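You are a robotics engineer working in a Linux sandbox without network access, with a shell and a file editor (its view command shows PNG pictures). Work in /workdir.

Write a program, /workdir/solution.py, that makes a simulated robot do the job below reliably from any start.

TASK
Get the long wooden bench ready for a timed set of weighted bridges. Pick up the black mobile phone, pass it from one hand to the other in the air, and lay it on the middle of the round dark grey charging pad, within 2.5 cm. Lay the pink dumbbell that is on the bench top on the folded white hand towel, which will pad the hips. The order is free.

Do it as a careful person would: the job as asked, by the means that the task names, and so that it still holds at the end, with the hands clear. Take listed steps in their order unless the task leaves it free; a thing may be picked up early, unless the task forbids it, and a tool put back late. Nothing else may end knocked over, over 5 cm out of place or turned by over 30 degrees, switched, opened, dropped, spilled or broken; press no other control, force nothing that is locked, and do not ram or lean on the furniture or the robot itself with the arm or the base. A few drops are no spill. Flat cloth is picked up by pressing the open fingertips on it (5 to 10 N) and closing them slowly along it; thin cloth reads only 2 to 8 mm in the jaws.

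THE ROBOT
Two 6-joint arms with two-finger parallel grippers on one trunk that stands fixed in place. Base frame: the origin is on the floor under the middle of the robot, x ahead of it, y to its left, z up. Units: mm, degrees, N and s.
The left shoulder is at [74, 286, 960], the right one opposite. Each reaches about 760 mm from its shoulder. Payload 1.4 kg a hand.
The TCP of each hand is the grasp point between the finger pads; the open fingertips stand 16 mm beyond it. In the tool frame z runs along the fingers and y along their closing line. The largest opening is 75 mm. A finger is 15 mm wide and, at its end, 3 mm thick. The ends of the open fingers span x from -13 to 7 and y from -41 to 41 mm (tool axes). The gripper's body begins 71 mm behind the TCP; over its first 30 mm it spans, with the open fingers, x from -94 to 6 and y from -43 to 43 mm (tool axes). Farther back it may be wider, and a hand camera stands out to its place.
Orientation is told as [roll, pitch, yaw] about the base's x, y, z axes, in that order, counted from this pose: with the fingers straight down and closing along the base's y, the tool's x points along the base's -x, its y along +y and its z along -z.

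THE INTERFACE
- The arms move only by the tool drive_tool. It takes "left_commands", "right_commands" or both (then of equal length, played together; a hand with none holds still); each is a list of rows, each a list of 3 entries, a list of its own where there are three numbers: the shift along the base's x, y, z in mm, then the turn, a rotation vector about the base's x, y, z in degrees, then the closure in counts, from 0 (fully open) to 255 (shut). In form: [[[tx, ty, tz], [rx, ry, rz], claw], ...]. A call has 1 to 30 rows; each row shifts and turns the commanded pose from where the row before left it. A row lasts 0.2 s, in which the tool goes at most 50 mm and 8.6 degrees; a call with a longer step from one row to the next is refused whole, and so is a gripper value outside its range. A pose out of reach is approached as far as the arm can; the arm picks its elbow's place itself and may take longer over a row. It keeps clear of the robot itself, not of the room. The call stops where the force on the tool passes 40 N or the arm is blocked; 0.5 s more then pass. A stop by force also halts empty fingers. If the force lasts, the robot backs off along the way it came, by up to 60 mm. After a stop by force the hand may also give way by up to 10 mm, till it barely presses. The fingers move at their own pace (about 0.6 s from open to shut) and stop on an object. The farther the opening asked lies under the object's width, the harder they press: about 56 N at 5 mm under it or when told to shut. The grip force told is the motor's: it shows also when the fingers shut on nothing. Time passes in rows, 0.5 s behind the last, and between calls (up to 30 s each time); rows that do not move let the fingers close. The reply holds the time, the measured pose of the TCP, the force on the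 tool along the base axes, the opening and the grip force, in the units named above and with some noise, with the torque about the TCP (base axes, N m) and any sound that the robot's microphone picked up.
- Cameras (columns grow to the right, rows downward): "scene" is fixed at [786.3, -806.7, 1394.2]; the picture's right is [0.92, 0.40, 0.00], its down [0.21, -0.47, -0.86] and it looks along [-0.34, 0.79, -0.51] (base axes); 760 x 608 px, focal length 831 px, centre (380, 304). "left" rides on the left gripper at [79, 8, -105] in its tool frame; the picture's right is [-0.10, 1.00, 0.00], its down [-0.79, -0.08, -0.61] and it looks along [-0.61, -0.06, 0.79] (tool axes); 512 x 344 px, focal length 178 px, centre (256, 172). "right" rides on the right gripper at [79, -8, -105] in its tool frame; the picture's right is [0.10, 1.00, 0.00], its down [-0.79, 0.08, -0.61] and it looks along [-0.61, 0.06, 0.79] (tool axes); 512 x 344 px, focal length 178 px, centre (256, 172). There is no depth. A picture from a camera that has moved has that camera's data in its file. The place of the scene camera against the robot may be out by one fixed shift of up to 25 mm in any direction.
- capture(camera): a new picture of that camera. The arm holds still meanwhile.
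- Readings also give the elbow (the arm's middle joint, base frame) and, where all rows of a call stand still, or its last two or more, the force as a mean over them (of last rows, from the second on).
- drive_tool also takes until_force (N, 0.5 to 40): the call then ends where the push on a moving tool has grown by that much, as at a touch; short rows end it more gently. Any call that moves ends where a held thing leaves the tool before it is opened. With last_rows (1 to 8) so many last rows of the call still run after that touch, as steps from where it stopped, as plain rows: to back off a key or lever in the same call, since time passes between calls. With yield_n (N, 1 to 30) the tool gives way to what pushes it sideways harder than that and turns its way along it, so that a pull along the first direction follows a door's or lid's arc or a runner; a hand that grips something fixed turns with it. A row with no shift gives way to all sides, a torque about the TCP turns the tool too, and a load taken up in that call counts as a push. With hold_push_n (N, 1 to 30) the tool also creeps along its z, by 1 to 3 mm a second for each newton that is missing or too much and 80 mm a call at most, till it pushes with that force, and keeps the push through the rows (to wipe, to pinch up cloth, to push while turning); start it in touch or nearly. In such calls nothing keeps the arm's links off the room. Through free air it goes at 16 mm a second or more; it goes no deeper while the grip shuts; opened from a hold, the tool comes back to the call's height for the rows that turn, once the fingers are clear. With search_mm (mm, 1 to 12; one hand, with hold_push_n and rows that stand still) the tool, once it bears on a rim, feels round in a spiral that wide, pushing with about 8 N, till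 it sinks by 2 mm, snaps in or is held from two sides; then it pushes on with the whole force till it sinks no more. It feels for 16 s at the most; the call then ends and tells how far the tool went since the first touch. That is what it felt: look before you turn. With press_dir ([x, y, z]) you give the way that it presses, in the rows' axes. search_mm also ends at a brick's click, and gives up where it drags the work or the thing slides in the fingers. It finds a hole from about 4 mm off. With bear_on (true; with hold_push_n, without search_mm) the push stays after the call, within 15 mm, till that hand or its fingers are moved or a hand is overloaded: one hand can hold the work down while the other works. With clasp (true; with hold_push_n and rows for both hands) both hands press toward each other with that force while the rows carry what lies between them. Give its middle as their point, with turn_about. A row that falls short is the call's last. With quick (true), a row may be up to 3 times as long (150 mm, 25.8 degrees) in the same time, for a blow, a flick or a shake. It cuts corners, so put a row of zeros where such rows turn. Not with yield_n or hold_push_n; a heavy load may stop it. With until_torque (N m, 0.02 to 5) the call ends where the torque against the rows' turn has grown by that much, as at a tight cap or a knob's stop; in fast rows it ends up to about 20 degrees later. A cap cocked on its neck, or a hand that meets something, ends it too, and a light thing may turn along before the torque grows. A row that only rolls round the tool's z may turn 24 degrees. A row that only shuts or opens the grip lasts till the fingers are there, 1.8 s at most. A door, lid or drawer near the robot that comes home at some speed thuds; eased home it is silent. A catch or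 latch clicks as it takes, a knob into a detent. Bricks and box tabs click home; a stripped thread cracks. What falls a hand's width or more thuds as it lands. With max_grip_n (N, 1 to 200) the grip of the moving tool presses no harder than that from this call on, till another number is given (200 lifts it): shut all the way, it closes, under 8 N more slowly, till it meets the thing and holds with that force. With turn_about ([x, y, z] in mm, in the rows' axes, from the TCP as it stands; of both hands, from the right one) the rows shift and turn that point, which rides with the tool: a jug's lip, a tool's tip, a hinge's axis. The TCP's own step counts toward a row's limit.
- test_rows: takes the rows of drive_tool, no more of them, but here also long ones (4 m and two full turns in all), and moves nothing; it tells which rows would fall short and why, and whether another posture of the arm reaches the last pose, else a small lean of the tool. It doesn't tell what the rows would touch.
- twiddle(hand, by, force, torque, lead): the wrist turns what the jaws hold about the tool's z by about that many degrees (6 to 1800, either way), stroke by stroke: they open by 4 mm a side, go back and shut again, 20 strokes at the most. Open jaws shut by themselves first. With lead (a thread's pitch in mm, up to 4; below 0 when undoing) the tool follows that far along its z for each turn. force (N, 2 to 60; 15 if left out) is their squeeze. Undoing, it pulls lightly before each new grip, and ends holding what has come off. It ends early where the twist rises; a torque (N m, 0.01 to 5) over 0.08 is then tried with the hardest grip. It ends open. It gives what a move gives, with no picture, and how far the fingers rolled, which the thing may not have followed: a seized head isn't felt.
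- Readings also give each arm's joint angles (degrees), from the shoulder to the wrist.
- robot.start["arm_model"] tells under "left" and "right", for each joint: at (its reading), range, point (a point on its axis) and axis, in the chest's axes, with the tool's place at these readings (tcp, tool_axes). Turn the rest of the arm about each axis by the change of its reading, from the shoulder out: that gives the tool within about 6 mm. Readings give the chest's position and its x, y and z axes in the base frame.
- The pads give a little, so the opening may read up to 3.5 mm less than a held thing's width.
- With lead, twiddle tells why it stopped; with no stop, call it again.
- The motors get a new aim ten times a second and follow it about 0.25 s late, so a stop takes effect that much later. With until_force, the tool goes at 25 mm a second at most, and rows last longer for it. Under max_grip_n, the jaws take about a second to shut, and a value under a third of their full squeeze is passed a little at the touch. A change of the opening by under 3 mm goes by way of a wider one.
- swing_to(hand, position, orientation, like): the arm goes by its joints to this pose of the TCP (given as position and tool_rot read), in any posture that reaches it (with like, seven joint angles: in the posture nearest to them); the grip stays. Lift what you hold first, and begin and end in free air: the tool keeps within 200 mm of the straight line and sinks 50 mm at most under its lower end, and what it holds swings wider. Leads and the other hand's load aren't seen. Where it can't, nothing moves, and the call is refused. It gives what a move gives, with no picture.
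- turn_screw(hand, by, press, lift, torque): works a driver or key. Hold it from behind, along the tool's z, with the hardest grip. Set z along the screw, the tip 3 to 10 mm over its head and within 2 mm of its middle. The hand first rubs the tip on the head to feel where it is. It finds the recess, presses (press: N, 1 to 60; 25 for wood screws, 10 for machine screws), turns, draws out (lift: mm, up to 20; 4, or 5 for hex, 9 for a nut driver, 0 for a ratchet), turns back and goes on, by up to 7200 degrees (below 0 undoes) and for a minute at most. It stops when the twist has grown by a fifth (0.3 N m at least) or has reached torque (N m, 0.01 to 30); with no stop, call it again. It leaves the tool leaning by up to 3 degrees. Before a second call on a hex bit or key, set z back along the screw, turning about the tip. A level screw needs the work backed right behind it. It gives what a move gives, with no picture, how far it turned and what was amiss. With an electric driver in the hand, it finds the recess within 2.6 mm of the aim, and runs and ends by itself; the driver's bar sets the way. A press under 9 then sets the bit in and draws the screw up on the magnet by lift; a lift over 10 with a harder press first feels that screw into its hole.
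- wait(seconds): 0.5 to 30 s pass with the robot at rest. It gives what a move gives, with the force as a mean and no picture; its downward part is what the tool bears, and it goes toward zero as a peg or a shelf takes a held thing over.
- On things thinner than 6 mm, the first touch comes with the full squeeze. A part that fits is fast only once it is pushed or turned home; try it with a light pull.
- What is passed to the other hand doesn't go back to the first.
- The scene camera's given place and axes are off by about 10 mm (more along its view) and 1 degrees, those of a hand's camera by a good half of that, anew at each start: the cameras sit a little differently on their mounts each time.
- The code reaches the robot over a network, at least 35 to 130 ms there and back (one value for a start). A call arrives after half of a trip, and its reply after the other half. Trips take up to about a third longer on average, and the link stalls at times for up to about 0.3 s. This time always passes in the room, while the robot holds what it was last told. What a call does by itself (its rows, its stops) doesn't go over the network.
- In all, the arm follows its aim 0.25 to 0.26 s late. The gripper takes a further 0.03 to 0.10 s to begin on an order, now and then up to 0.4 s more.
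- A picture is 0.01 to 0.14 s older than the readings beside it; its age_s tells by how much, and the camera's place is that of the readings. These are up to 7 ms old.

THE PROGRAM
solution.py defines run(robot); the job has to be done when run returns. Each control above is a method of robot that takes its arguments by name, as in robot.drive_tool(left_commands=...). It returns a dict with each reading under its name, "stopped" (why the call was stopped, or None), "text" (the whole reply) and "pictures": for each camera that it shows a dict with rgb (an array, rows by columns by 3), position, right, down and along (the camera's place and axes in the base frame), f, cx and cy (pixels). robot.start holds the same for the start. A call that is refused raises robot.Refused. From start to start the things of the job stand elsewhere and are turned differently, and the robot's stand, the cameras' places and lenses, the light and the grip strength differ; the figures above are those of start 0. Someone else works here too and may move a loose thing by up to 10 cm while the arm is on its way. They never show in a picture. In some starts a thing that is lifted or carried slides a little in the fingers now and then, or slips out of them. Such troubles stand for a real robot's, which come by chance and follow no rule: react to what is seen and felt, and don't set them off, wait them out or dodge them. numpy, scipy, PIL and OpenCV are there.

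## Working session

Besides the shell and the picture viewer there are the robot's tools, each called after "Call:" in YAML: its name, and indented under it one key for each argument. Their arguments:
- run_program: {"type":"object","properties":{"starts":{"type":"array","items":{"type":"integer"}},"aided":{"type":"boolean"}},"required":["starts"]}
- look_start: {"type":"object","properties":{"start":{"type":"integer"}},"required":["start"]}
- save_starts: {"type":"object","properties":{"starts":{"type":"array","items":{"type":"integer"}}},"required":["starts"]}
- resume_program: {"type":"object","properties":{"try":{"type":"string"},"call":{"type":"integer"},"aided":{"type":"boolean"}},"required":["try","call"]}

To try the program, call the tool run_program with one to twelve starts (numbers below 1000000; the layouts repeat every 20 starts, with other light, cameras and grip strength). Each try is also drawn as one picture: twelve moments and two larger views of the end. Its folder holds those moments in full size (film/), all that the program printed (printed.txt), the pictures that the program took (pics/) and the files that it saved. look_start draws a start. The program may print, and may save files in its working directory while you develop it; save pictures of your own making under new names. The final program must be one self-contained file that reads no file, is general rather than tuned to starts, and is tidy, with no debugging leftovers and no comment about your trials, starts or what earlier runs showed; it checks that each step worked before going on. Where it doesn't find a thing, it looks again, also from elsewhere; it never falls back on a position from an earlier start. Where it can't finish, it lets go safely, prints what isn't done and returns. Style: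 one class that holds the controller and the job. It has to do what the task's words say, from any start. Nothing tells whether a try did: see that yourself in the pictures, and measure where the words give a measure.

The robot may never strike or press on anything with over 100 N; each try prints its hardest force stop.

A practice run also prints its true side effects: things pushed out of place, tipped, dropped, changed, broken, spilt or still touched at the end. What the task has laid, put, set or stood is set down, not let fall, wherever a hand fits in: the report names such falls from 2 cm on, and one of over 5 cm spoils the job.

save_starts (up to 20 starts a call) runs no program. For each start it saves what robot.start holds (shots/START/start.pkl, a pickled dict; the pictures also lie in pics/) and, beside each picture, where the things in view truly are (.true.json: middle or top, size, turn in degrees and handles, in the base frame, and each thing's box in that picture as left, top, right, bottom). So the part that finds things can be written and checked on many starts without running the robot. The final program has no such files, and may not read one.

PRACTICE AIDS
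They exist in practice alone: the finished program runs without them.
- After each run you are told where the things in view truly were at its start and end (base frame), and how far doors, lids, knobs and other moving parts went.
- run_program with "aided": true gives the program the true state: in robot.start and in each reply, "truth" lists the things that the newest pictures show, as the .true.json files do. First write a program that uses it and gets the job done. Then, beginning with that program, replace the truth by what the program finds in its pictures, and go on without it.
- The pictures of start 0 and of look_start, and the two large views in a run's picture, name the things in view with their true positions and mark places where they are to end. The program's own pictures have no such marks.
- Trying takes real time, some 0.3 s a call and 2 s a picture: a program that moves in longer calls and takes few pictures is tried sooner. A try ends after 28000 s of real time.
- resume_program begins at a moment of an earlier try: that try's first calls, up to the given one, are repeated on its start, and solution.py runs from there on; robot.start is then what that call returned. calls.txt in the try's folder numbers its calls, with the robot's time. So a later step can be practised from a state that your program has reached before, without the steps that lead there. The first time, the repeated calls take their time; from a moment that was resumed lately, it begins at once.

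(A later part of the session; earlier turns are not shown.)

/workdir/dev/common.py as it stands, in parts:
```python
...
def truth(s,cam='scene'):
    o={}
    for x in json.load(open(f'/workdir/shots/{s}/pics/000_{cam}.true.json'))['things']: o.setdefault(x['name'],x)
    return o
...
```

```bash
cd /workdir/dev; grep -v '^  [0-9]' ../out/fake/5_125.txt | cut -c1-230 | head -60; echo; grep -v '^  [0-9]' ../out/fake/8_128.txt | cut -c1-230 | head -50
```

```text
given left [[-1.0, 0.0, -0.0, -518.0], [0.0, 1.0, 0.0, -865.0], [0.0, 0.0, -1.0, -398.0], [0.0, 0.0, 0.0, 1.0]]
given right [[-1.0, 0.0, -0.0, -546.0], [0.0, 1.0, 0.0, -319.0], [0.0, 0.0, -1.0, -400.0], [0.0, 0.0, 0.0, 1.0]]
found #441 phone [ 330. -162.  785.    0.] dumbbell [ 495. -109.  810.   98.] pad [613. -78. 785.   0.] towel [541. 225. 791.   0.] timer [ 622. -316.  811.  -90.]
found #442 phone [ 328. -163.  785.    0.] dumbbell [ 493. -106.  810.   98.] pad [607. -73. 785.   0.] towel [540. 225. 791.   0.] timer [ 622. -314.  811.  -90.]
plan dumbbell 2.5 left [ -0.2  -0.    0.2  13.  -39.3  -8.3]
seen #443 l dumbbell [479.3 -81.6 778.4   5.5  -6.6  94.9] tool in it [ 55.9   6.4 151.5  21.6 -45.  168.7] (0, 0)
found #444 dumbbell [ 492. -104.  810.   98.]
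plan dumbbell 3.4 left [ -0.2  -0.    0.2  13.  -39.3  -8.3]
seen #445 l dumbbell [479.8 -80.4 775.7   4.6  -7.5  94.9] tool in it [ 75.4  13.3 150.4  21.1 -45.7 165.9] (0, 0)
seen #446 l dumbbell [488.5 -90.1 776.8   4.3  -7.4  95.1] tool in it [ 49.   16.   67.3  20.6 -45.7 166. ] (0, 0)
seen #447 l dumbbell [488.  -89.9 780.    4.6  -7.   94.8] tool in it [ 33.5   6.5  67.   20.8 -45.3 166.5] (0, 0)
seen #448 l dumbbell [491.6 -91.  782.9   4.4  -7.5  95. ] tool in it [  8.2   7.2  49.4  20.8 -45.8 165.9] (0, 0)
found #449 phone [ 332. -149.  785.    0.] dumbbell [550. 236. 830. 108.] pad [610. -62. 785.   0.] towel [540. 237. 791.   0.] timer [ 623. -302.  811.  -90.]
found #450 phone [ 328. -152.  785.    0.] dumbbell [545. 243. 830. 108.] pad [608. -61. 785.   0.] towel [539. 238. 791.   0.] timer [ 625. -304.  811.  -90.]
plan phone 8.1 right [-10.    0.   12.5   0.  -15.    0. ]
seen #451 r phone [ 320.6 -167.3  773.     0.     5.3   -1.6] tool in it [-49.7  12.3 103.4  -0.2 -20.3   1.7] 
found #452 phone [ 329. -149.  785.    0.]
plan phone 8.2 right [-10.    0.   12.5   0.  -15.    0. ]
seen #453 r phone [ 321.4 -167.   772.2    0.5    4.8   -2.1] tool in it [-59.5   4.1  98.7  -0.6 -19.8   0.7] 
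seen #454 r phone [ 324.6 -164.8  775.     0.3    5.7   -2.1] tool in it [-25.6  -2.5  49.1   0.2 -15.9  -0.1] 
seen #455 r phone [ 326.  -163.7  776.7    0.5    5.    -1.9] tool in it [-10.8  -1.   27.9  -0.2 -14.3  -0.1] 
seen #456 r phone [ 327.  -164.   777.1    0.3    5.5   -1.9] tool in it [-10.2   0.2  12.    0.2 -15.6  -0.1] 
seen #457 r phone [ 330.2 -162.3  848.5    0.6    4.3   -1.3] tool in it [-10.5   0.5  13.    0.5 -15.2  -0.7] 
seen #458 r phone [ 335.7 -160.   859.8    0.     0.1   65.8] tool in it [-10.1   0.4  13.3   0.4 -15.3  -0. ] 
found #459 phone [ 321. -150.  785.   69.] dumbbell [544. 222. 830. 108.] pad [607. -69. 785.   0.] towel [536. 226. 791.   0.] timer [ 621. -314.  811.  -90.]
plan phone 0.8 right [-50.    0.   12.8   0.  -32.    0. ]
seen #460 r phone [ 337.2 -168.8  766.3    2.     3.5   66.5] tool in it [-89.4  21.1 113.6  -2.6 -35.4   3.6] 
found #461 phone [ 322. -151.  785.   69.]
plan phone 2.1 right [-50.    0.   12.8   0.  -32.    0. ]
seen #462 r phone [ 336.4 -167.7  766.     2.1    4.    66.3] tool in it [-96.4   8.5 103.1  -2.6 -36.    1.7] 
seen #463 r phone [ 336.6 -164.2  768.6    1.8    4.1   67.2] tool in it [-69.   -2.1  49.7   0.4 -32.1  -1. ] 
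seen #464 r phone [ 337.4 -162.8  768.6    2.     3.6   66.8] tool in it [-51.3  -0.   30.2  -0.2 -31.5   0.4] 
seen #465 r phone [ 337.5 -161.3  769.2    1.6    4.1   66.8] tool in it [-50.8  -0.9  12.9   0.5 -32.4  -0.2] 
seen #466 r phone [ 340.7 -160.2  845.6    0.4    3.3   66.6] tool in it [-50.9  -1.4  12.7   1.  -32.4  -0.3] 
meeting 0.1 [462.9 -99.4 860. ] 96.00000000000001 [-54.    0.    9.2   0.  -42.    0. ]
seen #467 r phone [463.5 -99.7 860.8   0.5  -0.1  96.9] tool in it [-50.5   0.   12.1   0.4 -32.2  -0.9] 
gap 26.605825053270816
seen #468 l phone [426.  -71.6 850.4   4.3  -9.4  93.8] tool in it [ 83.9 -24.3  97.6   5.3 -51.4 178.8] 
seen #469 l phone [430.1 -77.2 853.1   4.   -9.2  94. ] tool in it [  71.2    3.1   45.6   -0.4  -41.8 -179.9] 
seen #470 l phone [433.8 -78.4 854.1   4.2  -9.6  94.2] tool in it [ 55.4   3.3  24.3   0.3 -42.4 179.5] 
seen #471 l phone [433.9 -78.4 854.5   4.2  -9.4  93.6] tool in it [  53.6    0.6   24.6   -0.1  -41.8 -179.2] 
seen #472 l phone [435.5 -79.1 855.4   4.6  -9.3  93.8] tool in it [ 51.8   0.7   8.7   0.6 -42.  179.4] 
seen #473 l phone [435.6 -79.8 855.2   4.5  -9.7  93.7] tool in it [ 51.9   0.6   4.5   0.5 -42.3 179.6] 
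laying 1.8 [-3.   0.5 15.6] [ -0.  -6. -10.] (np.float64(40.944138592000115), np.float64(54.8277356239052))
Trouble: the left hand was stopped: the held thing left the tool.
found #474 phone [ 531.  -68.  785. -156.] dumbbell [558. 218. 830. 108.] pad [624. -85. 785.   0.] towel [555. 212. 791.   0.] timer [ 640. -328.  811.  -90.]
Trouble: no hand can get at the phone.
found #475 phone [ 531.  -70.  785. -156.] dumbbell [562. 213. 830. 108.] pad [624. -85. 785.   0.] towel [550. 215. 791.   0.] timer [ 635. -327.  811.  -90.]
Trouble: no hand can get at the phone.
found #476 phone [ 531.  -67.  785. -156.] dumbbell [561. 213. 830. 108.] pad [625. -90. 785.   0.] towel [553. 214. 791.   0.] timer [ 638. -327.  811.  -90.]
Trouble: no hand can get at the phone.
found #477 phone [ 530.  -67.  785. -156.] dumbbell [560. 208. 830. 108.] pad [622. -84. 785.   0.] towel [555. 212. 791.   0.] timer [ 637. -332.  811.  -90.]
Trouble: no hand can get at the phone.
found #478 phone [ 532.  -62.  785. -156.] dumbbell [561. 216. 830. 108.] pad [623. -86. 785.   0.] towel [553. 211. 791.   0.] timer [ 638. -328.  811.  -90.]
plan phone 9.9 left [-54.    0.   11.7   0.  -48.    0. ]
seen #479 l phone [ 528.5 -101.9  757.8    3.5   -6.6 -161.7] tool in it [  91.1  -24.4  118.9    5.   -54.8 -178.8] 
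found #480 phone [ 531.  -64.  785. -156.]
Trouble: no hand can get at the phone.
found #481 phone [ 530. -105.  785. -156.] dumbbell [557. 181. 830. 108.] pad [ 623. -126.  785.    0.] towel [551. 177. 791.   0.] timer [ 636. -364.  811.  -90.]
Trouble: no hand can get at the phone.

given left [[-1.0, 0.0, -0.0, -518.0], [0.0, 1.0, 0.0, -865.0], [0.0, 0.0, -1.0, -398.0], [0.0, 0.0, 0.0, 1.0]]
given right [[-1.0, 0.0, -0.0, -546.0], [0.0, 1.0, 0.0, -319.0], [0.0, 0.0, -1.0, -400.0], [0.0, 0.0, 0.0, 1.0]]
found #496 phone [ 296. -114.  785.    0.] dumbbell [331.  43. 810. 100.] pad [585. -38. 785.   0.] towel [515. 255. 791.   0.] timer [ 601. -280.  811.  -90.]
found #497 phone [ 295. -114.  785.    0.] dumbbell [332.  45. 810. 100.] pad [584. -41. 785.   0.] towel [511. 260. 791.   0.] timer [ 600. -281.  811.  -90.]
plan dumbbell 2.1 left [ -0.  -0.   0.   0. -20.   0.]
seen #498 l dumbbell [333.5  79.6 808.1  -2.6  -4.3  98.7] tool in it [  39.4    2.   124.5   -3.   -24.2 -177.5] (0, 0)
found #499 dumbbell [334.  42. 810. 100.]
plan dumbbell 2.5 left [ -0.  -0.   0.   0. -20.   0.]
seen #500 l dumbbell [334.1  79.7 807.1  -3.   -4.   98.6] tool in it [  65.4   -2.2  123.7   -3.3  -24.  -178.5] (0, 0)
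seen #501 l dumbbell [334.2  75.4 808.8  -3.3  -2.9  98.4] tool in it [  37.2   -3.2   71.4   -3.6  -22.9 -178.4] (0, 0)
seen #502 l dumbbell [335.3  73.1 810.6  -2.9  -3.2  97.9] tool in it [   5.3   -1.8   50.    -3.2  -23.2 -178.2] (0, 0)
found #503 phone [297. -80. 785.   0.] dumbbell [515. 290. 830. 107.] pad [588.  -6. 785.   0.] towel [514. 286. 791.   0.] timer [ 600. -247.  811.  -90.]
found #504 phone [300. -83. 785.   0.] dumbbell [517. 294. 830. 107.] pad [584. -10. 785.   0.] towel [514. 297. 791.   0.] timer [ 602. -249.  811.  -90.]
plan phone 7.9 right [ 0.  0. 11.  0. -0.  0.]
seen #505 r phone [ 319.2 -101.2  789.8    1.5   -4.3   -1.6] tool in it [-50.5  16.8  92.9  -1.4   4.4   1.5] 
found #506 phone [300. -85. 785.   0.]
plan phone 5.5 right [48.   0.  13.7  0.  25.   0. ]
seen #507 r phone [ 317.9 -101.9  781.4    1.4   -4.8   -2.5] tool in it [12.   6.9 94.5 -1.5 29.9  0.1] 
seen #508 r phone [ 317.5 -101.2  780.8    1.5   -4.6   -2.6] tool in it [36.3 -0.4 54.3 -0.1 24.8  0.1] 
seen #509 r phone [ 315.1 -102.4  781.2    1.8   -4.2   -3. ] tool in it [50.1  1.4 30.6 -0.3 24.6  0.3] 
seen #510 r phone [ 314.4 -102.3  780.2    1.1   -4.9   -2.5] tool in it [49.9 -0.7 14.   0.7 25.7 -0.3] 
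seen #511 r phone [ 316.7 -102.3  844.6    2.4   -5.7   -3.2] tool in it [49.2  0.2 14.3  0.2 25.5  0.2] 
meeting 0.1 [446.6 -47.8 860. ] -72.0 [-54.    0.    9.5   0.  -39.    0. ]
Trouble: the right hand was stopped: the held thing left the tool.
found #512 phone [356. -73. 785. -26.] dumbbell [528. 277. 830. 107.] pad [600. -24. 785.   0.] towel [529. 274. 791.   0.] timer [ 615. -268.  811.  -90.]
plan phone 5.6 right [-50.    0.   12.9   0.  -27.    0. ]
seen #513 r phone [366.7 -80.5 799.    1.7  -4.5 -27. ] tool in it [-93.8  -0.1  94.6  -1.8 -22.5   1.7] 
found #514 phone [359. -73. 785. -26.]
plan phone 3.1 right [-50.    0.   12.8   0.  -32.    0. ]
seen #515 r phone [365.1 -80.5 799.7   1.9  -5.  -26.5] tool in it [-87.1   4.2  83.9  -2.2 -27.    0.6] 
seen #516 r phone [363.3 -80.9 798.6   1.5  -4.6 -26.9] tool in it [-61.6   1.7  53.4   0.6 -32.4   0.1] 
seen #517 r phone [359.9 -81.2 797.4   2.   -4.3 -26.8] tool in it [-47.2   2.3  30.4  -0.6 -32.3   0.2] 
seen #518 r phone [361.2 -81.2 798.8   1.9  -4.9 -27.2] tool in it [-49.6  -0.5  28.9   0.2 -31.4   0.3] 
seen #519 r phone [360.6 -80.6 798.3   1.7  -4.6 -26.2] tool in it [-50.2  -0.5  13.2   0.1 -32.2  -1.1] 
seen #520 r phone [359.3 -81.3 855.4   2.3  -5.2 -27.2] tool in it [-49.3   0.2  13.4   0.8 -32.1  -0.5] 
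meeting 0.1 [448.3 -55.7 860. ] 84.0 [-54.    0.    9.5   0.  -39.    0. ]
seen #521 r phone [447.4 -50.7 870.7   0.8   0.2  84.5] tool in it [-50.3  -0.1  12.6  -0.1 -32.3  -0.5] 
gap 21.020913674494388
seen #522 l phone [458.7 -31.9 849.6  -2.8  -1.2  84.1] tool in it [  81.     3.5  116.9   -4.7  -40.3 -176.6] 
seen #523 l phone [456.2 -36.3 851.2  -3.6  -1.1  84.5] tool in it [  70.6   -3.1   47.6   -0.9  -39.  -179.8] 
seen #524 l phone [455.7 -38.3 852.9  -3.2  -1.3  84.3] tool in it [ 56.    0.1  24.5   0.5 -39.1 179.8] 
seen #525 l phone [454.7 -40.1 852.9  -3.5  -1.   84.1] tool in it [  55.8    0.2    9.8   -0.4  -38.7 -179.5] 
seen #526 l phone [454.7 -40.6 853.1  -3.6  -0.8  84.5] tool in it [  56.2    0.     5.7   -0.5  -38.5 -179.9] 
laying 0.2 [-3.   0.4 10. ] [ 0.   0.  -7.5] (np.float64(54.52723059504126), np.float64(61.2569034121598))
seen #527 l phone [558.2 -27.4 870.6   0.4  -0.4 172. ] tool in it [  55.6   -0.2    9.9    0.1  -39.  -179.8] 
seen #527 l pad [566.  -22.3 783.    2.6   3.1  -1.2] tool in it [-68.    5.9  94.3  -3.5 -41.9  -4.2] (0, 0)
laying 0.2 [-2.9  0.8 10. ] [  0.    0.  -14.5] (np.float64(78.63057856476047), np.float64(68.10903331296329))
seen #528 l phone [529.8 -15.  873.3  -1.7  -3.2 166. ] tool in it [ 55.8   0.3  10.6   0.3 -38.5 179.6] 
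seen #528 l pad [565.7 -19.5 782.3   2.8   3.2  -0.8] tool in it [-95.3  20.9  98.6  -0.1 -39.1 -13.4] (0, 0)
laying 0.2 [-2.9  0.7 10. ] [  0.    0.  -14.3] (np.float64(78.1745076030391), np.float64(67.36643033880273))
```

```bash
cd /workdir/dev; cat common.py | head -40; python3 - <<'E'
from common import truth
for k in range(20):
    t=truth(k)
    print(k,{n[:6]:( [round(x) for x in (v.get('centre') or v['top'])[:2]],round(v.get('yaw',0))) for n,v in t.items() if n in('hand towel','charging pad','mobile phone','dumbbell')})
E
```

```text
import pickle, json, numpy as np, cv2
np.set_printoptions(precision=2,suppress=True,linewidth=200)
def start(s): return pickle.load(open(f'/workdir/shots/{s}/start.pkl','rb'))
def truth(s,cam='scene'):
    o={}
    for x in json.load(open(f'/workdir/shots/{s}/pics/000_{cam}.true.json'))['things']: o.setdefault(x['name'],x)
    return o
def loadpic(path):
    c=json.load(open(path[:-4]+'.json')); c={k:(np.array(v) if isinstance(v,list) else v) for k,v in c.items()}
    c['rgb']=cv2.imread(path)[:,:,::-1].copy(); return c
def proj(c,P):
    d=np.asarray(P,float)-c['position']; z=d@c['along']
    return np.stack([c['cx']+c['f']*(d@c['right'])/z,c['cy']+c['f']*(d@c['down'])/z],-1)
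def ortho(c,centre,yaw,z,hw,hh,res):
    xs=(np.arange(int(2*hw*res))+.5)/res-hw; ys=hh-(np.arange(int(2*hh*res))+.5)/res
    X,Y=np.meshgrid(xs,ys);a=np.radians(yaw)
    P=np.stack([centre[0]+X*np.cos(a)-Y*np.sin(a),centre[1]+X*np.sin(a)+Y*np.cos(a),np.full_like(X,z)],-1)
    uv=(proj(c,P)-.5).astype(np.float32)
    return cv2.remap(c['rgb'],uv[...,0],uv[...,1],cv2.INTER_CUBIC)
0 {'mobile': ([443, -282], 0), 'chargi': ([630, -80], 0), 'dumbbe': ([335, -137], -110), 'hand t': ([560, 220], 0)}
1 {'mobile': ([451, -234], 0), 'chargi': ([580, -80], 0), 'dumbbe': ([373, -88], 177), 'hand t': ([510, 220], 0)}
2 {'mobile': ([550, -182], 0), 'chargi': ([630, -80], 0), 'dumbbe': ([355, 37], 62), 'hand t': ([560, 220], 0)}
3 {'mobile': ([442, -162], 0), 'chargi': ([630, -30], 0), 'dumbbe': ([376, -19], -156), 'hand t': ([560, 270], 0)}
4 {'mobile': ([392, -205], 0), 'chargi': ([630, 20], 0), 'dumbbe': ([424, 24], 25), 'hand t': ([560, 320], 0)}
5 {'mobile': ([349, -167], 0), 'chargi': ([630, -80], 0), 'dumbbe': ([514, -114], 98), 'hand t': ([560, 220], 0)}
6 {'mobile': ([307, -198], 0), 'chargi': ([580, -30], 0), 'dumbbe': ([406, -8], -10), 'hand t': ([510, 270], 0)}
7 {'mobile': ([419, 57], 45), 'chargi': ([502, 318], 45), 'dumbbe': ([279, 199], 137), 'hand t': ([240, 481], 0)}
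8 {'mobile': ([294, -104], 0), 'chargi': ([580, -30], 0), 'dumbbe': ([329, 55], 100), 'hand t': ([510, 270], 0)}
9 {'mobile': ([436, -231], 0), 'chargi': ([630, -80], 0), 'dumbbe': ([433, -55], -7), 'hand t': ([560, 220], 0)}
10 {'mobile': ([494, -138], 0), 'chargi': ([630, -30], 0), 'dumbbe': ([357, -11], -80), 'hand t': ([560, 270], 0)}
11 {'mobile': ([442, -318], 0), 'chargi': ([630, -130], 0), 'dumbbe': ([429, -214], -177), 'hand t': ([560, 170], 0)}
12 {'mobile': ([488, -214], 0), 'chargi': ([630, -80], 0), 'dumbbe': ([361, -100], 158), 'hand t': ([560, 220], 0)}
13 {'mobile': ([315, -245], 0), 'chargi': ([580, -30], 0), 'dumbbe': ([290, 49], 110), 'hand t': ([510, 270], 0)}
14 {'mobile': ([459, -220], 0), 'chargi': ([630, -80], 0), 'dumbbe': ([465, -88], -22), 'hand t': ([560, 220], 0)}
15 {'mobile': ([360, -171], 0), 'chargi': ([630, -30], 0), 'dumbbe': ([438, -53], -171), 'hand t': ([560, 270], 0)}
16 {'mobile': ([422, -222], 0), 'chargi': ([630, -80], 0), 'dumbbe': ([460, -74], -21), 'hand t': ([560, 220], 0)}
17 {'mobile': ([434, 235], 45), 'chargi': ([537, 424], 45), 'dumbbe': ([313, 250], -132), 'hand t': ([275, 587], 0)}
18 {'mobile': ([434, -217], 0), 'chargi': ([630, -80], 0), 'dumbbe': ([328, -30], 108), 'hand t': ([560, 220], 0)}
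19 {'mobile': ([324, -176], 0), 'chargi': ([580, -80], 0), 'dumbbe': ([369, -59], -5), 'hand t': ([510, 220], 0)}
```

```bash
cd /workdir/runs; for d in 0[01]*; do [ -f $d/log.txt ] || continue; s=$(grep -n '^## Trouble\|^meeting\|^plan dumbbell' $d/log.txt | sed 's/^[0-9]*://' | sed 's/^plan dumbbell.*/D/; s/^meeting.*/M/; s/## Trouble: the \(left\|right\) hand was stopped.*\(left the tool\|no longer\|slip\).*/SLIP-\1/; s/## Trouble: //' | cut -c1-60 | uniq | tr '\n' '|'); echo "$d $s"; done | cut -c1-260
```

```text
005_start0 
006_start0 
007_start0 D|M|
008_start1 D|M|
008_start2 D|M|
008_start3 D|the phone has moved.|M|
008_start4 D|M|the left hand does not see the pad.|
009_start10 D|the phone has moved.|SLIP-right|M|
009_start5 D|the dumbbell has moved.|D|the phone has moved.|M|
009_start6 D|no hand can get at the dumbbell.|the right hand does not get into line with the phone.|the right hand does not see the phone.|the right hand does not get into line with the phone.|the right hand does not see the phone.|the right hand does not get 
009_start7 D|M|
009_start8 D|the phone has moved.|M|
009_start9 D|M|
010_start11 D|the phone has slipped out of the right hand.|## Trouble while clearing up: the left hand was stopped: sto|SLIP-right|M|
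010_start12 D|M|SLIP-right|M|
010_start13 D|the right hand does not get into line with the phone.|## Trouble while clearing up: the right hand was stopped: st|the right hand was stopped: stopped in row 1 (right hand): t|the right hand does not get into line with the phone.|## Trouble while
010_start14 D|M|
010_start6 D|M|
011_start13 D|the dumbbell has moved.|D|SLIP-right|M|
011_start15 D|the left hand does not see the phone.|M|the phone has moved.|## Trouble while clearing up: row 1 steps farther than a row|the phone can't be found.|the phone has moved.|
011_start16 D|SLIP-left|D|M|
011_start17 D|M|
011_start18 D|SLIP-right|M|no hand can get at the phone.|
011_start19 D|M|
012_start15 D|the dumbbell has slipped out of the left hand.|D|M|
012_start18 D|the phone has moved.|SLIP-left|M|
012_start23 D|M|
012_start30 D|M|
013_start10 D|M|scenario.|
013_start3 D|M|scenario.|
013_start35 D|the right hand does not get into line with the phone.|M|scenario.|
014_start26 D|the phone has moved.|M|scenario.|
014_start29 D|M|scenario.|
014_start34 D|M|scenario.|
014_start35 D|M|scenario.|no hand can get at the phone.|
015_start40 D|M|
015_start41 D|SLIP-left|D|M|
015_start42 D|M|
015_start44 D|M|
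015_start45 D|the dumbbell has moved.|D|SLIP-right|M|
015_start47 D|M|
015_start48 D|SLIP-left|M|the right hand does not see the phone.|M|the right hand does not see the phone.|M|the phone has moved.|M|the phone has moved.|M|the right hand does not get into line with the phone.|M|the right hand does not see the phone.|M|the right
015_start51 D|the dumbbell has moved.|D|M|
```

Call:
run_program:
  starts: [48,46,49,52,53,54,56,57]

```text
start 48: the program ran to its end; ended at 267 s after 155 calls; force stops 0; side effects: none; picture: runs/016_start48/film.png
truly, at the start (base frame, mm): mobile phone middle [294.0, -104.0, 785.0], turned 0.0 degrees; charging pad top [580.0, -30.0, 790.0], turned 0.0 degrees; dumbbell middle [329.0, 55.0, 810.0], turned 100.0 degrees; hand towel middle [510.0, 270.0, 791.0]; phone reset key middle [347.0, -90.0, 790.0], slid to -0.0 (shut 0.0, open 1.0); phone start key middle [347.0, -118.0, 790.0], slid to -0.0 (shut 0.0, open 1.0); left bench drawer middle [453.0, 150.0, 649.0], slid to 0.0 (shut 0.0, open 360.0); charging pad middle [580.0, -30.0, 785.0], turned 0.0 degrees; timer start key middle [585.0, -212.0, 844.0], slid to -0.0 (shut 0.0, open 2.0); timer reset key middle [585.0, -262.0, 844.0], slid to -0.0 (shut 0.0, open 2.0); interval timer middle [595.0, -270.0, 811.0], turned -90.0 degrees; timer dial middle [590.0, -320.0, 855.0], turned to -0.0 degrees (shut -45.0, open 45.0)
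truly, at the end (base frame, mm): mobile phone middle [582.0, -31.0, 795.0], turned 170.0 degrees; charging pad top [580.0, -30.0, 790.0], turned 0.0 degrees; dumbbell middle [512.0, 253.0, 823.0], turned 103.0 degrees; hand towel middle [510.0, 270.0, 791.0]; trainer plunger middle [560.0, -480.0, 833.0], slid to -0.0 (shut 0.0, open 15.0); finger press trainer middle [560.0, -480.0, 797.0], turned 0.0 degrees; timer dial middle [590.0, -320.0, 855.0], turned to -0.0 degrees (shut -45.0, open 45.0); middle bench drawer middle [453.0, -380.0, 649.0], slid to 0.0 (shut 0.0, open 360.0)
truly, parts that move: phone reset key slides from 0 (shut) to 1 (open) mm: -0 at the start, -0 to -0 on the way, -0 at the end; phone start key slides from 0 (shut) to 1 (open) mm: -0 at the start, -0 to -0 on the way, -0 at the end; left bench drawer slides from 0 (shut) to 360 (open) mm: 0 at the start, 0 to 0 on the way, 0 at the end; timer start key slides from 0 (shut) to 2 (open) mm: -0 at the start, -0 to -0 on the way, -0 at the end; timer reset key slides from 0 (shut) to 2 (open) mm: -0 at the start, -0 to -0 on the way, -0 at the end; timer dial turns from -45 (shut) to 45 (open) degrees: -0 at the start, -0 to -0 on the way, -0 at the end; trainer plunger slides from 0 (shut) to 15 (open) mm: -0 at the start, -0 to -0 on the way, -0 at the end; middle bench drawer slides from 0 (shut) to 360 (open) mm: 0 at the start, 0 to 0 on the way, 0 at the end
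Trouble: the right hand was stopped: stopped in row 10 (right hand): the held thing left the tool; the commanded pose is now the measured one.
Done.

start 46: the program ran to its end; ended at 245 s after 136 calls; force stops 0; side effects: none; picture: runs/016_start46/film.png
truly, at the start (base frame, mm): mobile phone middle [307.0, -198.0, 785.0], turned 0.0 degrees; charging pad top [580.0, -30.0, 790.0], turned 0.0 degrees; dumbbell middle [406.0, -8.0, 810.0], turned -10.0 degrees; hand towel middle [510.0, 270.0, 791.0]; phone reset key middle [360.0, -184.0, 790.0], slid to -0.0 (shut 0.0, open 1.0); phone start key middle [360.0, -212.0, 790.0], slid to -0.0 (shut 0.0, open 1.0); charging pad middle [580.0, -30.0, 785.0], turned 0.0 degrees; left bench drawer middle [453.0, 150.0, 649.0], slid to 0.0 (shut 0.0, open 360.0); timer start key middle [585.0, -212.0, 844.0], slid to -0.0 (shut 0.0, open 2.0); timer reset key middle [585.0, -262.0, 844.0], slid to -0.0 (shut 0.0, open 2.0); timer dial middle [590.0, -320.0, 855.0], turned to -0.0 degrees (shut -45.0, open 45.0); interval timer middle [595.0, -270.0, 811.0], turned -90.0 degrees
truly, at the end (base frame, mm): mobile phone middle [584.0, -31.0, 795.0], turned -15.0 degrees; charging pad top [580.0, -30.0, 790.0], turned 0.0 degrees; dumbbell middle [505.0, 278.0, 823.0], turned -76.0 degrees; hand towel middle [510.0, 270.0, 791.0]; trainer plunger middle [560.0, -480.0, 833.0], slid to -0.0 (shut 0.0, open 15.0); finger press trainer middle [560.0, -480.0, 797.0], turned 0.0 degrees; timer dial middle [590.0, -320.0, 855.0], turned to -0.0 degrees (shut -45.0, open 45.0); middle bench drawer middle [453.0, -380.0, 649.0], slid to 0.0 (shut 0.0, open 360.0); timer reset key middle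 [585.0, -262.0, 844.0], slid to -0.0 (shut 0.0, open 2.0)
truly, parts that move: phone reset key slides from 0 (shut) to 1 (open) mm: -0 at the start, -0 to -0 on the way, -0 at the end; phone start key slides from 0 (shut) to 1 (open) mm: -0 at the start, -0 to -0 on the way, -0 at the end; left bench drawer slides from 0 (shut) to 360 (open) mm: 0 at the start, 0 to 0 on the way, 0 at the end; timer start key slides from 0 (shut) to 2 (open) mm: -0 at the start, -0 to -0 on the way, -0 at the end; timer reset key slides from 0 (shut) to 2 (open) mm: -0 at the start, -0 to -0 on the way, -0 at the end; timer dial turns from -45 (shut) to 45 (open) degrees: -0 at the start, -0 to -0 on the way, -0 at the end; trainer plunger slides from 0 (shut) to 15 (open) mm: -0 at the start, -0 to -0 on the way, -0 at the end; middle bench drawer slides from 0 (shut) to 360 (open) mm: 0 at the start, 0 to 0 on the way, 0 at the end
Trouble: the left hand was stopped: stopped in row 8 (left hand): the held thing left the tool; the commanded pose is now the measured one.
Trouble: the phone has moved.
Done.

start 49: the program ran to its end; ended at 177 s after 101 calls; force stops 0; side effects: none; picture: runs/016_start49/film.png
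truly, at the start (base frame, mm): mobile phone middle [436.0, -231.0, 785.0], turned 0.0 degrees; charging pad top [630.0, -80.0, 790.0], turned 0.0 degrees; dumbbell middle [433.0, -55.0, 810.0], turned -7.0 degrees; hand towel middle [560.0, 220.0, 791.0]; phone start key middle [489.0, -245.0, 790.0], slid to -0.0 (shut 0.0, open 1.0); trainer plunger middle [610.0, -530.0, 833.0], slid to -0.0 (shut 0.0, open 15.0); left bench drawer middle [503.0, 100.0, 649.0], slid to 0.0 (shut 0.0, open 360.0); phone reset key middle [489.0, -217.0, 790.0], slid to -0.0 (shut 0.0, open 1.0); finger press trainer middle [610.0, -530.0, 797.0], turned 0.0 degrees; timer dial middle [640.0, -370.0, 855.0], turned to -0.0 degrees (shut -45.0, open 45.0); middle bench drawer middle [503.0, -430.0, 649.0], slid to 0.0 (shut 0.0, open 360.0); timer reset key middle [635.0, -312.0, 844.0], slid to -0.0 (shut 0.0, open 2.0); charging pad middle [630.0, -80.0, 785.0], turned 0.0 degrees
truly, at the end (base frame, mm): mobile phone middle [637.0, -80.0, 795.0], turned 172.0 degrees; charging pad top [630.0, -80.0, 790.0], turned 0.0 degrees; dumbbell middle [551.0, 214.0, 823.0], turned -59.0 degrees; hand towel middle [560.0, 220.0, 791.0]; finger press trainer middle [610.0, -530.0, 797.0], turned 0.0 degrees; middle bench drawer middle [503.0, -430.0, 649.0], slid to 0.0 (shut 0.0, open 360.0); timer dial middle [640.0, -370.0, 855.0], turned to -0.0 degrees (shut -45.0, open 45.0)
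truly, parts that move: phone start key slides from 0 (shut) to 1 (open) mm: -0 at the start, -0 to -0 on the way, -0 at the end; trainer plunger slides from 0 (shut) to 15 (open) mm: -0 at the start, -0 to -0 on the way, -0 at the end; left bench drawer slides from 0 (shut) to 360 (open) mm: 0 at the start, 0 to 0 on the way, 0 at the end; phone reset key slides from 0 (shut) to 1 (open) mm: -0 at the start, -0 to -0 on the way, -0 at the end; timer dial turns from -45 (shut) to 45 (open) degrees: -0 at the start, -0 to -0 on the way, -0 at the end; middle bench drawer slides from 0 (shut) to 360 (open) mm: 0 at the start, 0 to 0 on the way, 0 at the end; timer reset key slides from 0 (shut) to 2 (open) mm: -0 at the start, -0 to -0 on the way, -0 at the end; timer start key slides from 0 (shut) to 2 (open) mm: -0 at the start, -0 to -0 on the way, -0 at the end
Done.

start 52: the program ran to its end; ended at 214 s after 125 calls; force stops 0; side effects: none; picture: runs/016_start52/film.png
truly, at the start (base frame, mm): mobile phone middle [488.0, -214.0, 785.0], turned 0.0 degrees; charging pad top [630.0, -80.0, 790.0], turned 0.0 degrees; dumbbell middle [361.0, -100.0, 810.0], turned 158.0 degrees; hand towel middle [560.0, 220.0, 791.0]; trainer plunger middle [610.0, -530.0, 833.0], slid to -0.0 (shut 0.0, open 15.0); finger press trainer middle [610.0, -530.0, 797.0], turned 0.0 degrees; left bench drawer middle [503.0, 100.0, 649.0], slid to 0.0 (shut 0.0, open 360.0); middle bench drawer middle [503.0, -430.0, 649.0], slid to 0.0 (shut 0.0, open 360.0); timer dial middle [640.0, -370.0, 855.0], turned to -0.0 degrees (shut -45.0, open 45.0); phone start key middle [541.0, -228.0, 790.0], slid to -0.0 (shut 0.0, open 1.0); phone reset key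 middle [541.0, -200.0, 790.0], slid to -0.0 (shut 0.0, open 1.0)
truly, at the end (base frame, mm): mobile phone middle [631.0, -80.0, 795.0], turned 171.0 degrees; charging pad top [630.0, -80.0, 790.0], turned 0.0 degrees; dumbbell middle [558.0, 212.0, 823.0], turned 178.0 degrees; hand towel middle [560.0, 220.0, 791.0]; trainer plunger middle [610.0, -530.0, 833.0], slid to -0.0 (shut 0.0, open 15.0); finger press trainer middle [610.0, -530.0, 797.0], turned 0.0 degrees; middle bench drawer middle [503.0, -430.0, 649.0], slid to 0.0 (shut 0.0, open 360.0); timer dial middle [640.0, -370.0, 855.0], turned to -0.0 degrees (shut -45.0, open 45.0)
truly, parts that move: trainer plunger slides from 0 (shut) to 15 (open) mm: -0 at the start, -0 to -0 on the way, -0 at the end; left bench drawer slides from 0 (shut) to 360 (open) mm: 0 at the start, 0 to 0 on the way, 0 at the end; middle bench drawer slides from 0 (shut) to 360 (open) mm: 0 at the start, 0 to 0 on the way, 0 at the end; timer dial turns from -45 (shut) to 45 (open) degrees: -0 at the start, -0 to -0 on the way, -0 at the end; phone start key slides from 0 (shut) to 1 (open) mm: -0 at the start, -0 to -0 on the way, -0 at the end; phone reset key slides from 0 (shut) to 1 (open) mm: -0 at the start, -0 to -0 on the way, -0 at the end; timer start key slides from 0 (shut) to 2 (open) mm: -0 at the start, -0 to -0 on the way, -0 at the end; timer reset key slides from 0 (shut) to 2 (open) mm: -0 at the start, -0 to -0 on the way, -0 at the end
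Trouble: the phone has moved.
Done.

start 53: the program ran to its end; ended at 267 s after 149 calls; force stops 0; side effects: none; picture: runs/016_start53/film.png
truly, at the start (base frame, mm): mobile phone middle [315.0, -245.0, 785.0], turned 0.0 degrees; charging pad top [580.0, -30.0, 790.0], turned 0.0 degrees; dumbbell middle [290.0, 49.0, 810.0], turned 110.0 degrees; hand towel middle [510.0, 270.0, 791.0]; phone start key middle [368.0, -259.0, 790.0], slid to -0.0 (shut 0.0, open 1.0); phone reset key middle [368.0, -231.0, 790.0], slid to -0.0 (shut 0.0, open 1.0); trainer plunger middle [560.0, -480.0, 833.0], slid to -0.0 (shut 0.0, open 15.0); finger press trainer middle [560.0, -480.0, 797.0], turned 0.0 degrees; left bench drawer middle [453.0, 150.0, 649.0], slid to 0.0 (shut 0.0, open 360.0); timer dial middle [590.0, -320.0, 855.0], turned to -0.0 degrees (shut -45.0, open 45.0); charging pad middle [580.0, -30.0, 785.0], turned 0.0 degrees; timer reset key middle [585.0, -262.0, 844.0], slid to -0.0 (shut 0.0, open 2.0); middle bench drawer middle [453.0, -380.0, 649.0], slid to 0.0 (shut 0.0, open 360.0); interval timer middle [595.0, -270.0, 811.0], turned -90.0 degrees; timer start key middle [585.0, -212.0, 844.0], slid to -0.0 (shut 0.0, open 2.0)
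truly, at the end (base frame, mm): mobile phone middle [586.0, -35.0, 795.0], turned -6.0 degrees; charging pad top [580.0, -30.0, 790.0], turned 0.0 degrees; dumbbell middle [501.0, 265.0, 823.0], turned 99.0 degrees; hand towel middle [510.0, 270.0, 791.0]; finger press trainer middle [560.0, -480.0, 797.0], turned 0.0 degrees; timer dial middle [590.0, -320.0, 855.0], turned to -0.0 degrees (shut -45.0, open 45.0); middle bench drawer middle [453.0, -380.0, 649.0], slid to 0.0 (shut 0.0, open 360.0); timer reset key middle [585.0, -262.0, 844.0], slid to -0.0 (shut 0.0, open 2.0); interval timer middle [595.0, -270.0, 811.0], turned -90.0 degrees
truly, parts that move: phone start key slides from 0 (shut) to 1 (open) mm: -0 at the start, -0 to -0 on the way, -0 at the end; phone reset key slides from 0 (shut) to 1 (open) mm: -0 at the start, -0 to -0 on the way, -0 at the end; trainer plunger slides from 0 (shut) to 15 (open) mm: -0 at the start, -0 to -0 on the way, -0 at the end; left bench drawer slides from 0 (shut) to 360 (open) mm: 0 at the start, 0 to 0 on the way, 0 at the end; timer dial turns from -45 (shut) to 45 (open) degrees: -0 at the start, -0 to -0 on the way, -0 at the end; timer reset key slides from 0 (shut) to 2 (open) mm: -0 at the start, -0 to -0 on the way, -0 at the end; middle bench drawer slides from 0 (shut) to 360 (open) mm: 0 at the start, 0 to 0 on the way, 0 at the end; timer start key slides from 0 (shut) to 2 (open) mm: -0 at the start, -0 to -0 on the way, -0 at the end
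Trouble: the left hand was stopped: stopped in row 10 (left hand): the held thing left the tool; the commanded pose is now the measured one.
Trouble: the phone has slipped out of the right hand.
Trouble while clearing up: the left hand was stopped: stopped in row 2 (right hand): the held thing left the tool; the commanded pose is now the measured one.
Done.

start 54: the program ran to its end; ended at 181 s after 107 calls; force stops 0; side effects: none; picture: runs/016_start54/film.png
truly, at the start (base frame, mm): mobile phone middle [459.0, -220.0, 785.0], turned 0.0 degrees; charging pad top [630.0, -80.0, 790.0], turned 0.0 degrees; dumbbell middle [465.0, -88.0, 810.0], turned -22.0 degrees; hand towel middle [560.0, 220.0, 791.0]; trainer plunger middle [610.0, -530.0, 833.0], slid to -0.0 (shut 0.0, open 15.0); finger press trainer middle [610.0, -530.0, 797.0], turned 0.0 degrees; phone start key middle [512.0, -234.0, 790.0], slid to -0.0 (shut 0.0, open 1.0); timer dial middle [640.0, -370.0, 855.0], turned to -0.0 degrees (shut -45.0, open 45.0); left bench drawer middle [503.0, 100.0, 649.0], slid to 0.0 (shut 0.0, open 360.0); phone reset key middle [512.0, -206.0, 790.0], slid to -0.0 (shut 0.0, open 1.0)
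truly, at the end (base frame, mm): mobile phone middle [633.0, -81.0, 795.0], turned 166.0 degrees; charging pad top [630.0, -80.0, 790.0], turned 0.0 degrees; dumbbell middle [554.0, 247.0, 823.0], turned -59.0 degrees; hand towel middle [559.0, 221.0, 791.0]; trainer plunger middle [610.0, -530.0, 833.0], slid to -0.0 (shut 0.0, open 15.0); finger press trainer middle [610.0, -530.0, 797.0], turned 0.0 degrees; middle bench drawer middle [503.0, -430.0, 649.0], slid to 0.0 (shut 0.0, open 360.0); timer dial middle [640.0, -370.0, 855.0], turned to -0.0 degrees (shut -45.0, open 45.0)
truly, parts that move: trainer plunger slides from 0 (shut) to 15 (open) mm: -0 at the start, -0 to -0 on the way, -0 at the end; phone start key slides from 0 (shut) to 1 (open) mm: -0 at the start, -0 to -0 on the way, -0 at the end; timer dial turns from -45 (shut) to 45 (open) degrees: -0 at the start, -0 to -0 on the way, -0 at the end; left bench drawer slides from 0 (shut) to 360 (open) mm: 0 at the start, 0 to 0 on the way, 0 at the end; phone reset key slides from 0 (shut) to 1 (open) mm: -0 at the start, -0 to -0 on the way, -0 at the end; middle bench drawer slides from 0 (shut) to 360 (open) mm: 0 at the start, 0 to 0 on the way, 0 at the end; timer start key slides from 0 (shut) to 2 (open) mm: -0 at the start, -0 to -0 on the way, -0 at the end; timer reset key slides from 0 (shut) to 2 (open) mm: -0 at the start, -0 to -0 on the way, -0 at the end
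Done.

start 56: the program ran to its end; ended at 180 s after 104 calls; force stops 0; side effects: none; picture: runs/016_start56/film.png
truly, at the start (base frame, mm): mobile phone middle [422.0, -222.0, 785.0], turned 0.0 degrees; charging pad top [630.0, -80.0, 790.0], turned 0.0 degrees; dumbbell middle [460.0, -74.0, 810.0], turned -21.0 degrees; hand towel middle [560.0, 220.0, 791.0]; phone start key middle [475.0, -236.0, 790.0], slid to -0.0 (shut 0.0, open 1.0); trainer plunger middle [610.0, -530.0, 833.0], slid to -0.0 (shut 0.0, open 15.0); left bench drawer middle [503.0, 100.0, 649.0], slid to 0.0 (shut 0.0, open 360.0); phone reset key middle [475.0, -208.0, 790.0], slid to -0.0 (shut 0.0, open 1.0); finger press trainer middle [610.0, -530.0, 797.0], turned 0.0 degrees; timer dial middle [640.0, -370.0, 855.0], turned to -0.0 degrees (shut -45.0, open 45.0); middle bench drawer middle [503.0, -430.0, 649.0], slid to 0.0 (shut 0.0, open 360.0); charging pad middle [630.0, -80.0, 785.0], turned 0.0 degrees; timer reset key middle [635.0, -312.0, 844.0], slid to -0.0 (shut 0.0, open 2.0)
truly, at the end (base frame, mm): mobile phone middle [632.0, -82.0, 795.0], turned 145.0 degrees; charging pad top [630.0, -80.0, 790.0], turned 0.0 degrees; dumbbell middle [567.0, 218.0, 823.0], turned -62.0 degrees; hand towel middle [560.0, 220.0, 791.0]; trainer plunger middle [610.0, -530.0, 833.0], slid to -0.0 (shut 0.0, open 15.0); finger press trainer middle [610.0, -530.0, 797.0], turned 0.0 degrees; middle bench drawer middle [503.0, -430.0, 649.0], slid to 0.0 (shut 0.0, open 360.0); timer dial middle [640.0, -370.0, 855.0], turned to -0.0 degrees (shut -45.0, open 45.0)
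truly, parts that move: phone start key slides from 0 (shut) to 1 (open) mm: -0 at the start, -0 to -0 on the way, -0 at the end; trainer plunger slides from 0 (shut) to 15 (open) mm: -0 at the start, -0 to -0 on the way, -0 at the end; left bench drawer slides from 0 (shut) to 360 (open) mm: 0 at the start, 0 to 0 on the way, 0 at the end; phone reset key slides from 0 (shut) to 1 (open) mm: -0 at the start, -0 to -0 on the way, -0 at the end; timer dial turns from -45 (shut) to 45 (open) degrees: -0 at the start, -0 to -0 on the way, -0 at the end; middle bench drawer slides from 0 (shut) to 360 (open) mm: 0 at the start, 0 to 0 on the way, 0 at the end; timer reset key slides from 0 (shut) to 2 (open) mm: -0 at the start, -0 to -0 on the way, -0 at the end; timer start key slides from 0 (shut) to 2 (open) mm: -0 at the start, -0 to -0 on the way, -0 at the end
Done.

start 57: the program ran to its end; ended at 239 s after 134 calls; force stops 0; side effects: none; picture: runs/016_start57/film.png
truly, at the start (base frame, mm): mobile phone middle [434.0, 235.0, 785.0], turned 45.0 degrees; charging pad top [537.0, 424.0, 790.0], turned 45.0 degrees; dumbbell middle [313.0, 250.0, 810.0], turned -132.0 degrees; hand towel middle [275.0, 587.0, 791.0]; phone reset key middle [461.0, 282.0, 790.0], slid to -0.0 (shut 0.0, open 1.0); phone start key middle [481.0, 262.0, 790.0], slid to -0.0 (shut 0.0, open 1.0); charging pad middle [537.0, 424.0, 785.0], turned 45.0 degrees; left bench drawer middle [320.0, 462.0, 649.0], slid to 0.0 (shut 0.0, open 360.0)
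truly, at the end (base frame, mm): mobile phone middle [542.0, 426.0, 795.0], turned -155.0 degrees; charging pad top [537.0, 424.0, 790.0], turned 45.0 degrees; dumbbell middle [290.0, 568.0, 823.0], turned -62.0 degrees; hand towel middle [275.0, 587.0, 791.0]; phone start key middle [489.0, 417.0, 800.0], slid to -0.0 (shut 0.0, open 1.0); phone reset key middle [501.0, 392.0, 800.0], slid to -0.0 (shut 0.0, open 1.0); left bench drawer middle [320.0, 462.0, 649.0], slid to 0.0 (shut 0.0, open 360.0); charging pad middle [537.0, 424.0, 785.0], turned 45.0 degrees
truly, parts that move: phone reset key slides from 0 (shut) to 1 (open) mm: -0 at the start, -0 to -0 on the way, -0 at the end; phone start key slides from 0 (shut) to 1 (open) mm: -0 at the start, -0 to -0 on the way, -0 at the end; left bench drawer slides from 0 (shut) to 360 (open) mm: 0 at the start, 0 to 0 on the way, 0 at the end; timer start key slides from 0 (shut) to 2 (open) mm: -0 at the start, -0 to -0 on the way, -0 at the end; timer reset key slides from 0 (shut) to 2 (open) mm: -0 at the start, -0 to -0 on the way, -0 at the end; timer dial turns from -45 (shut) to 45 (open) degrees: -0 at the start, -0 to -0 on the way, -0 at the end; middle bench drawer slides from 0 (shut) to 360 (open) mm: 0 at the start, 0 to 0 on the way, 0 at the end
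Trouble: the phone has moved.
Trouble: the phone has slipped out of the right hand.
Trouble while clearing up: the left hand was stopped: stopped in row 1 (right hand): the held thing left the tool; the commanded pose is now the measured one.
Done.
```

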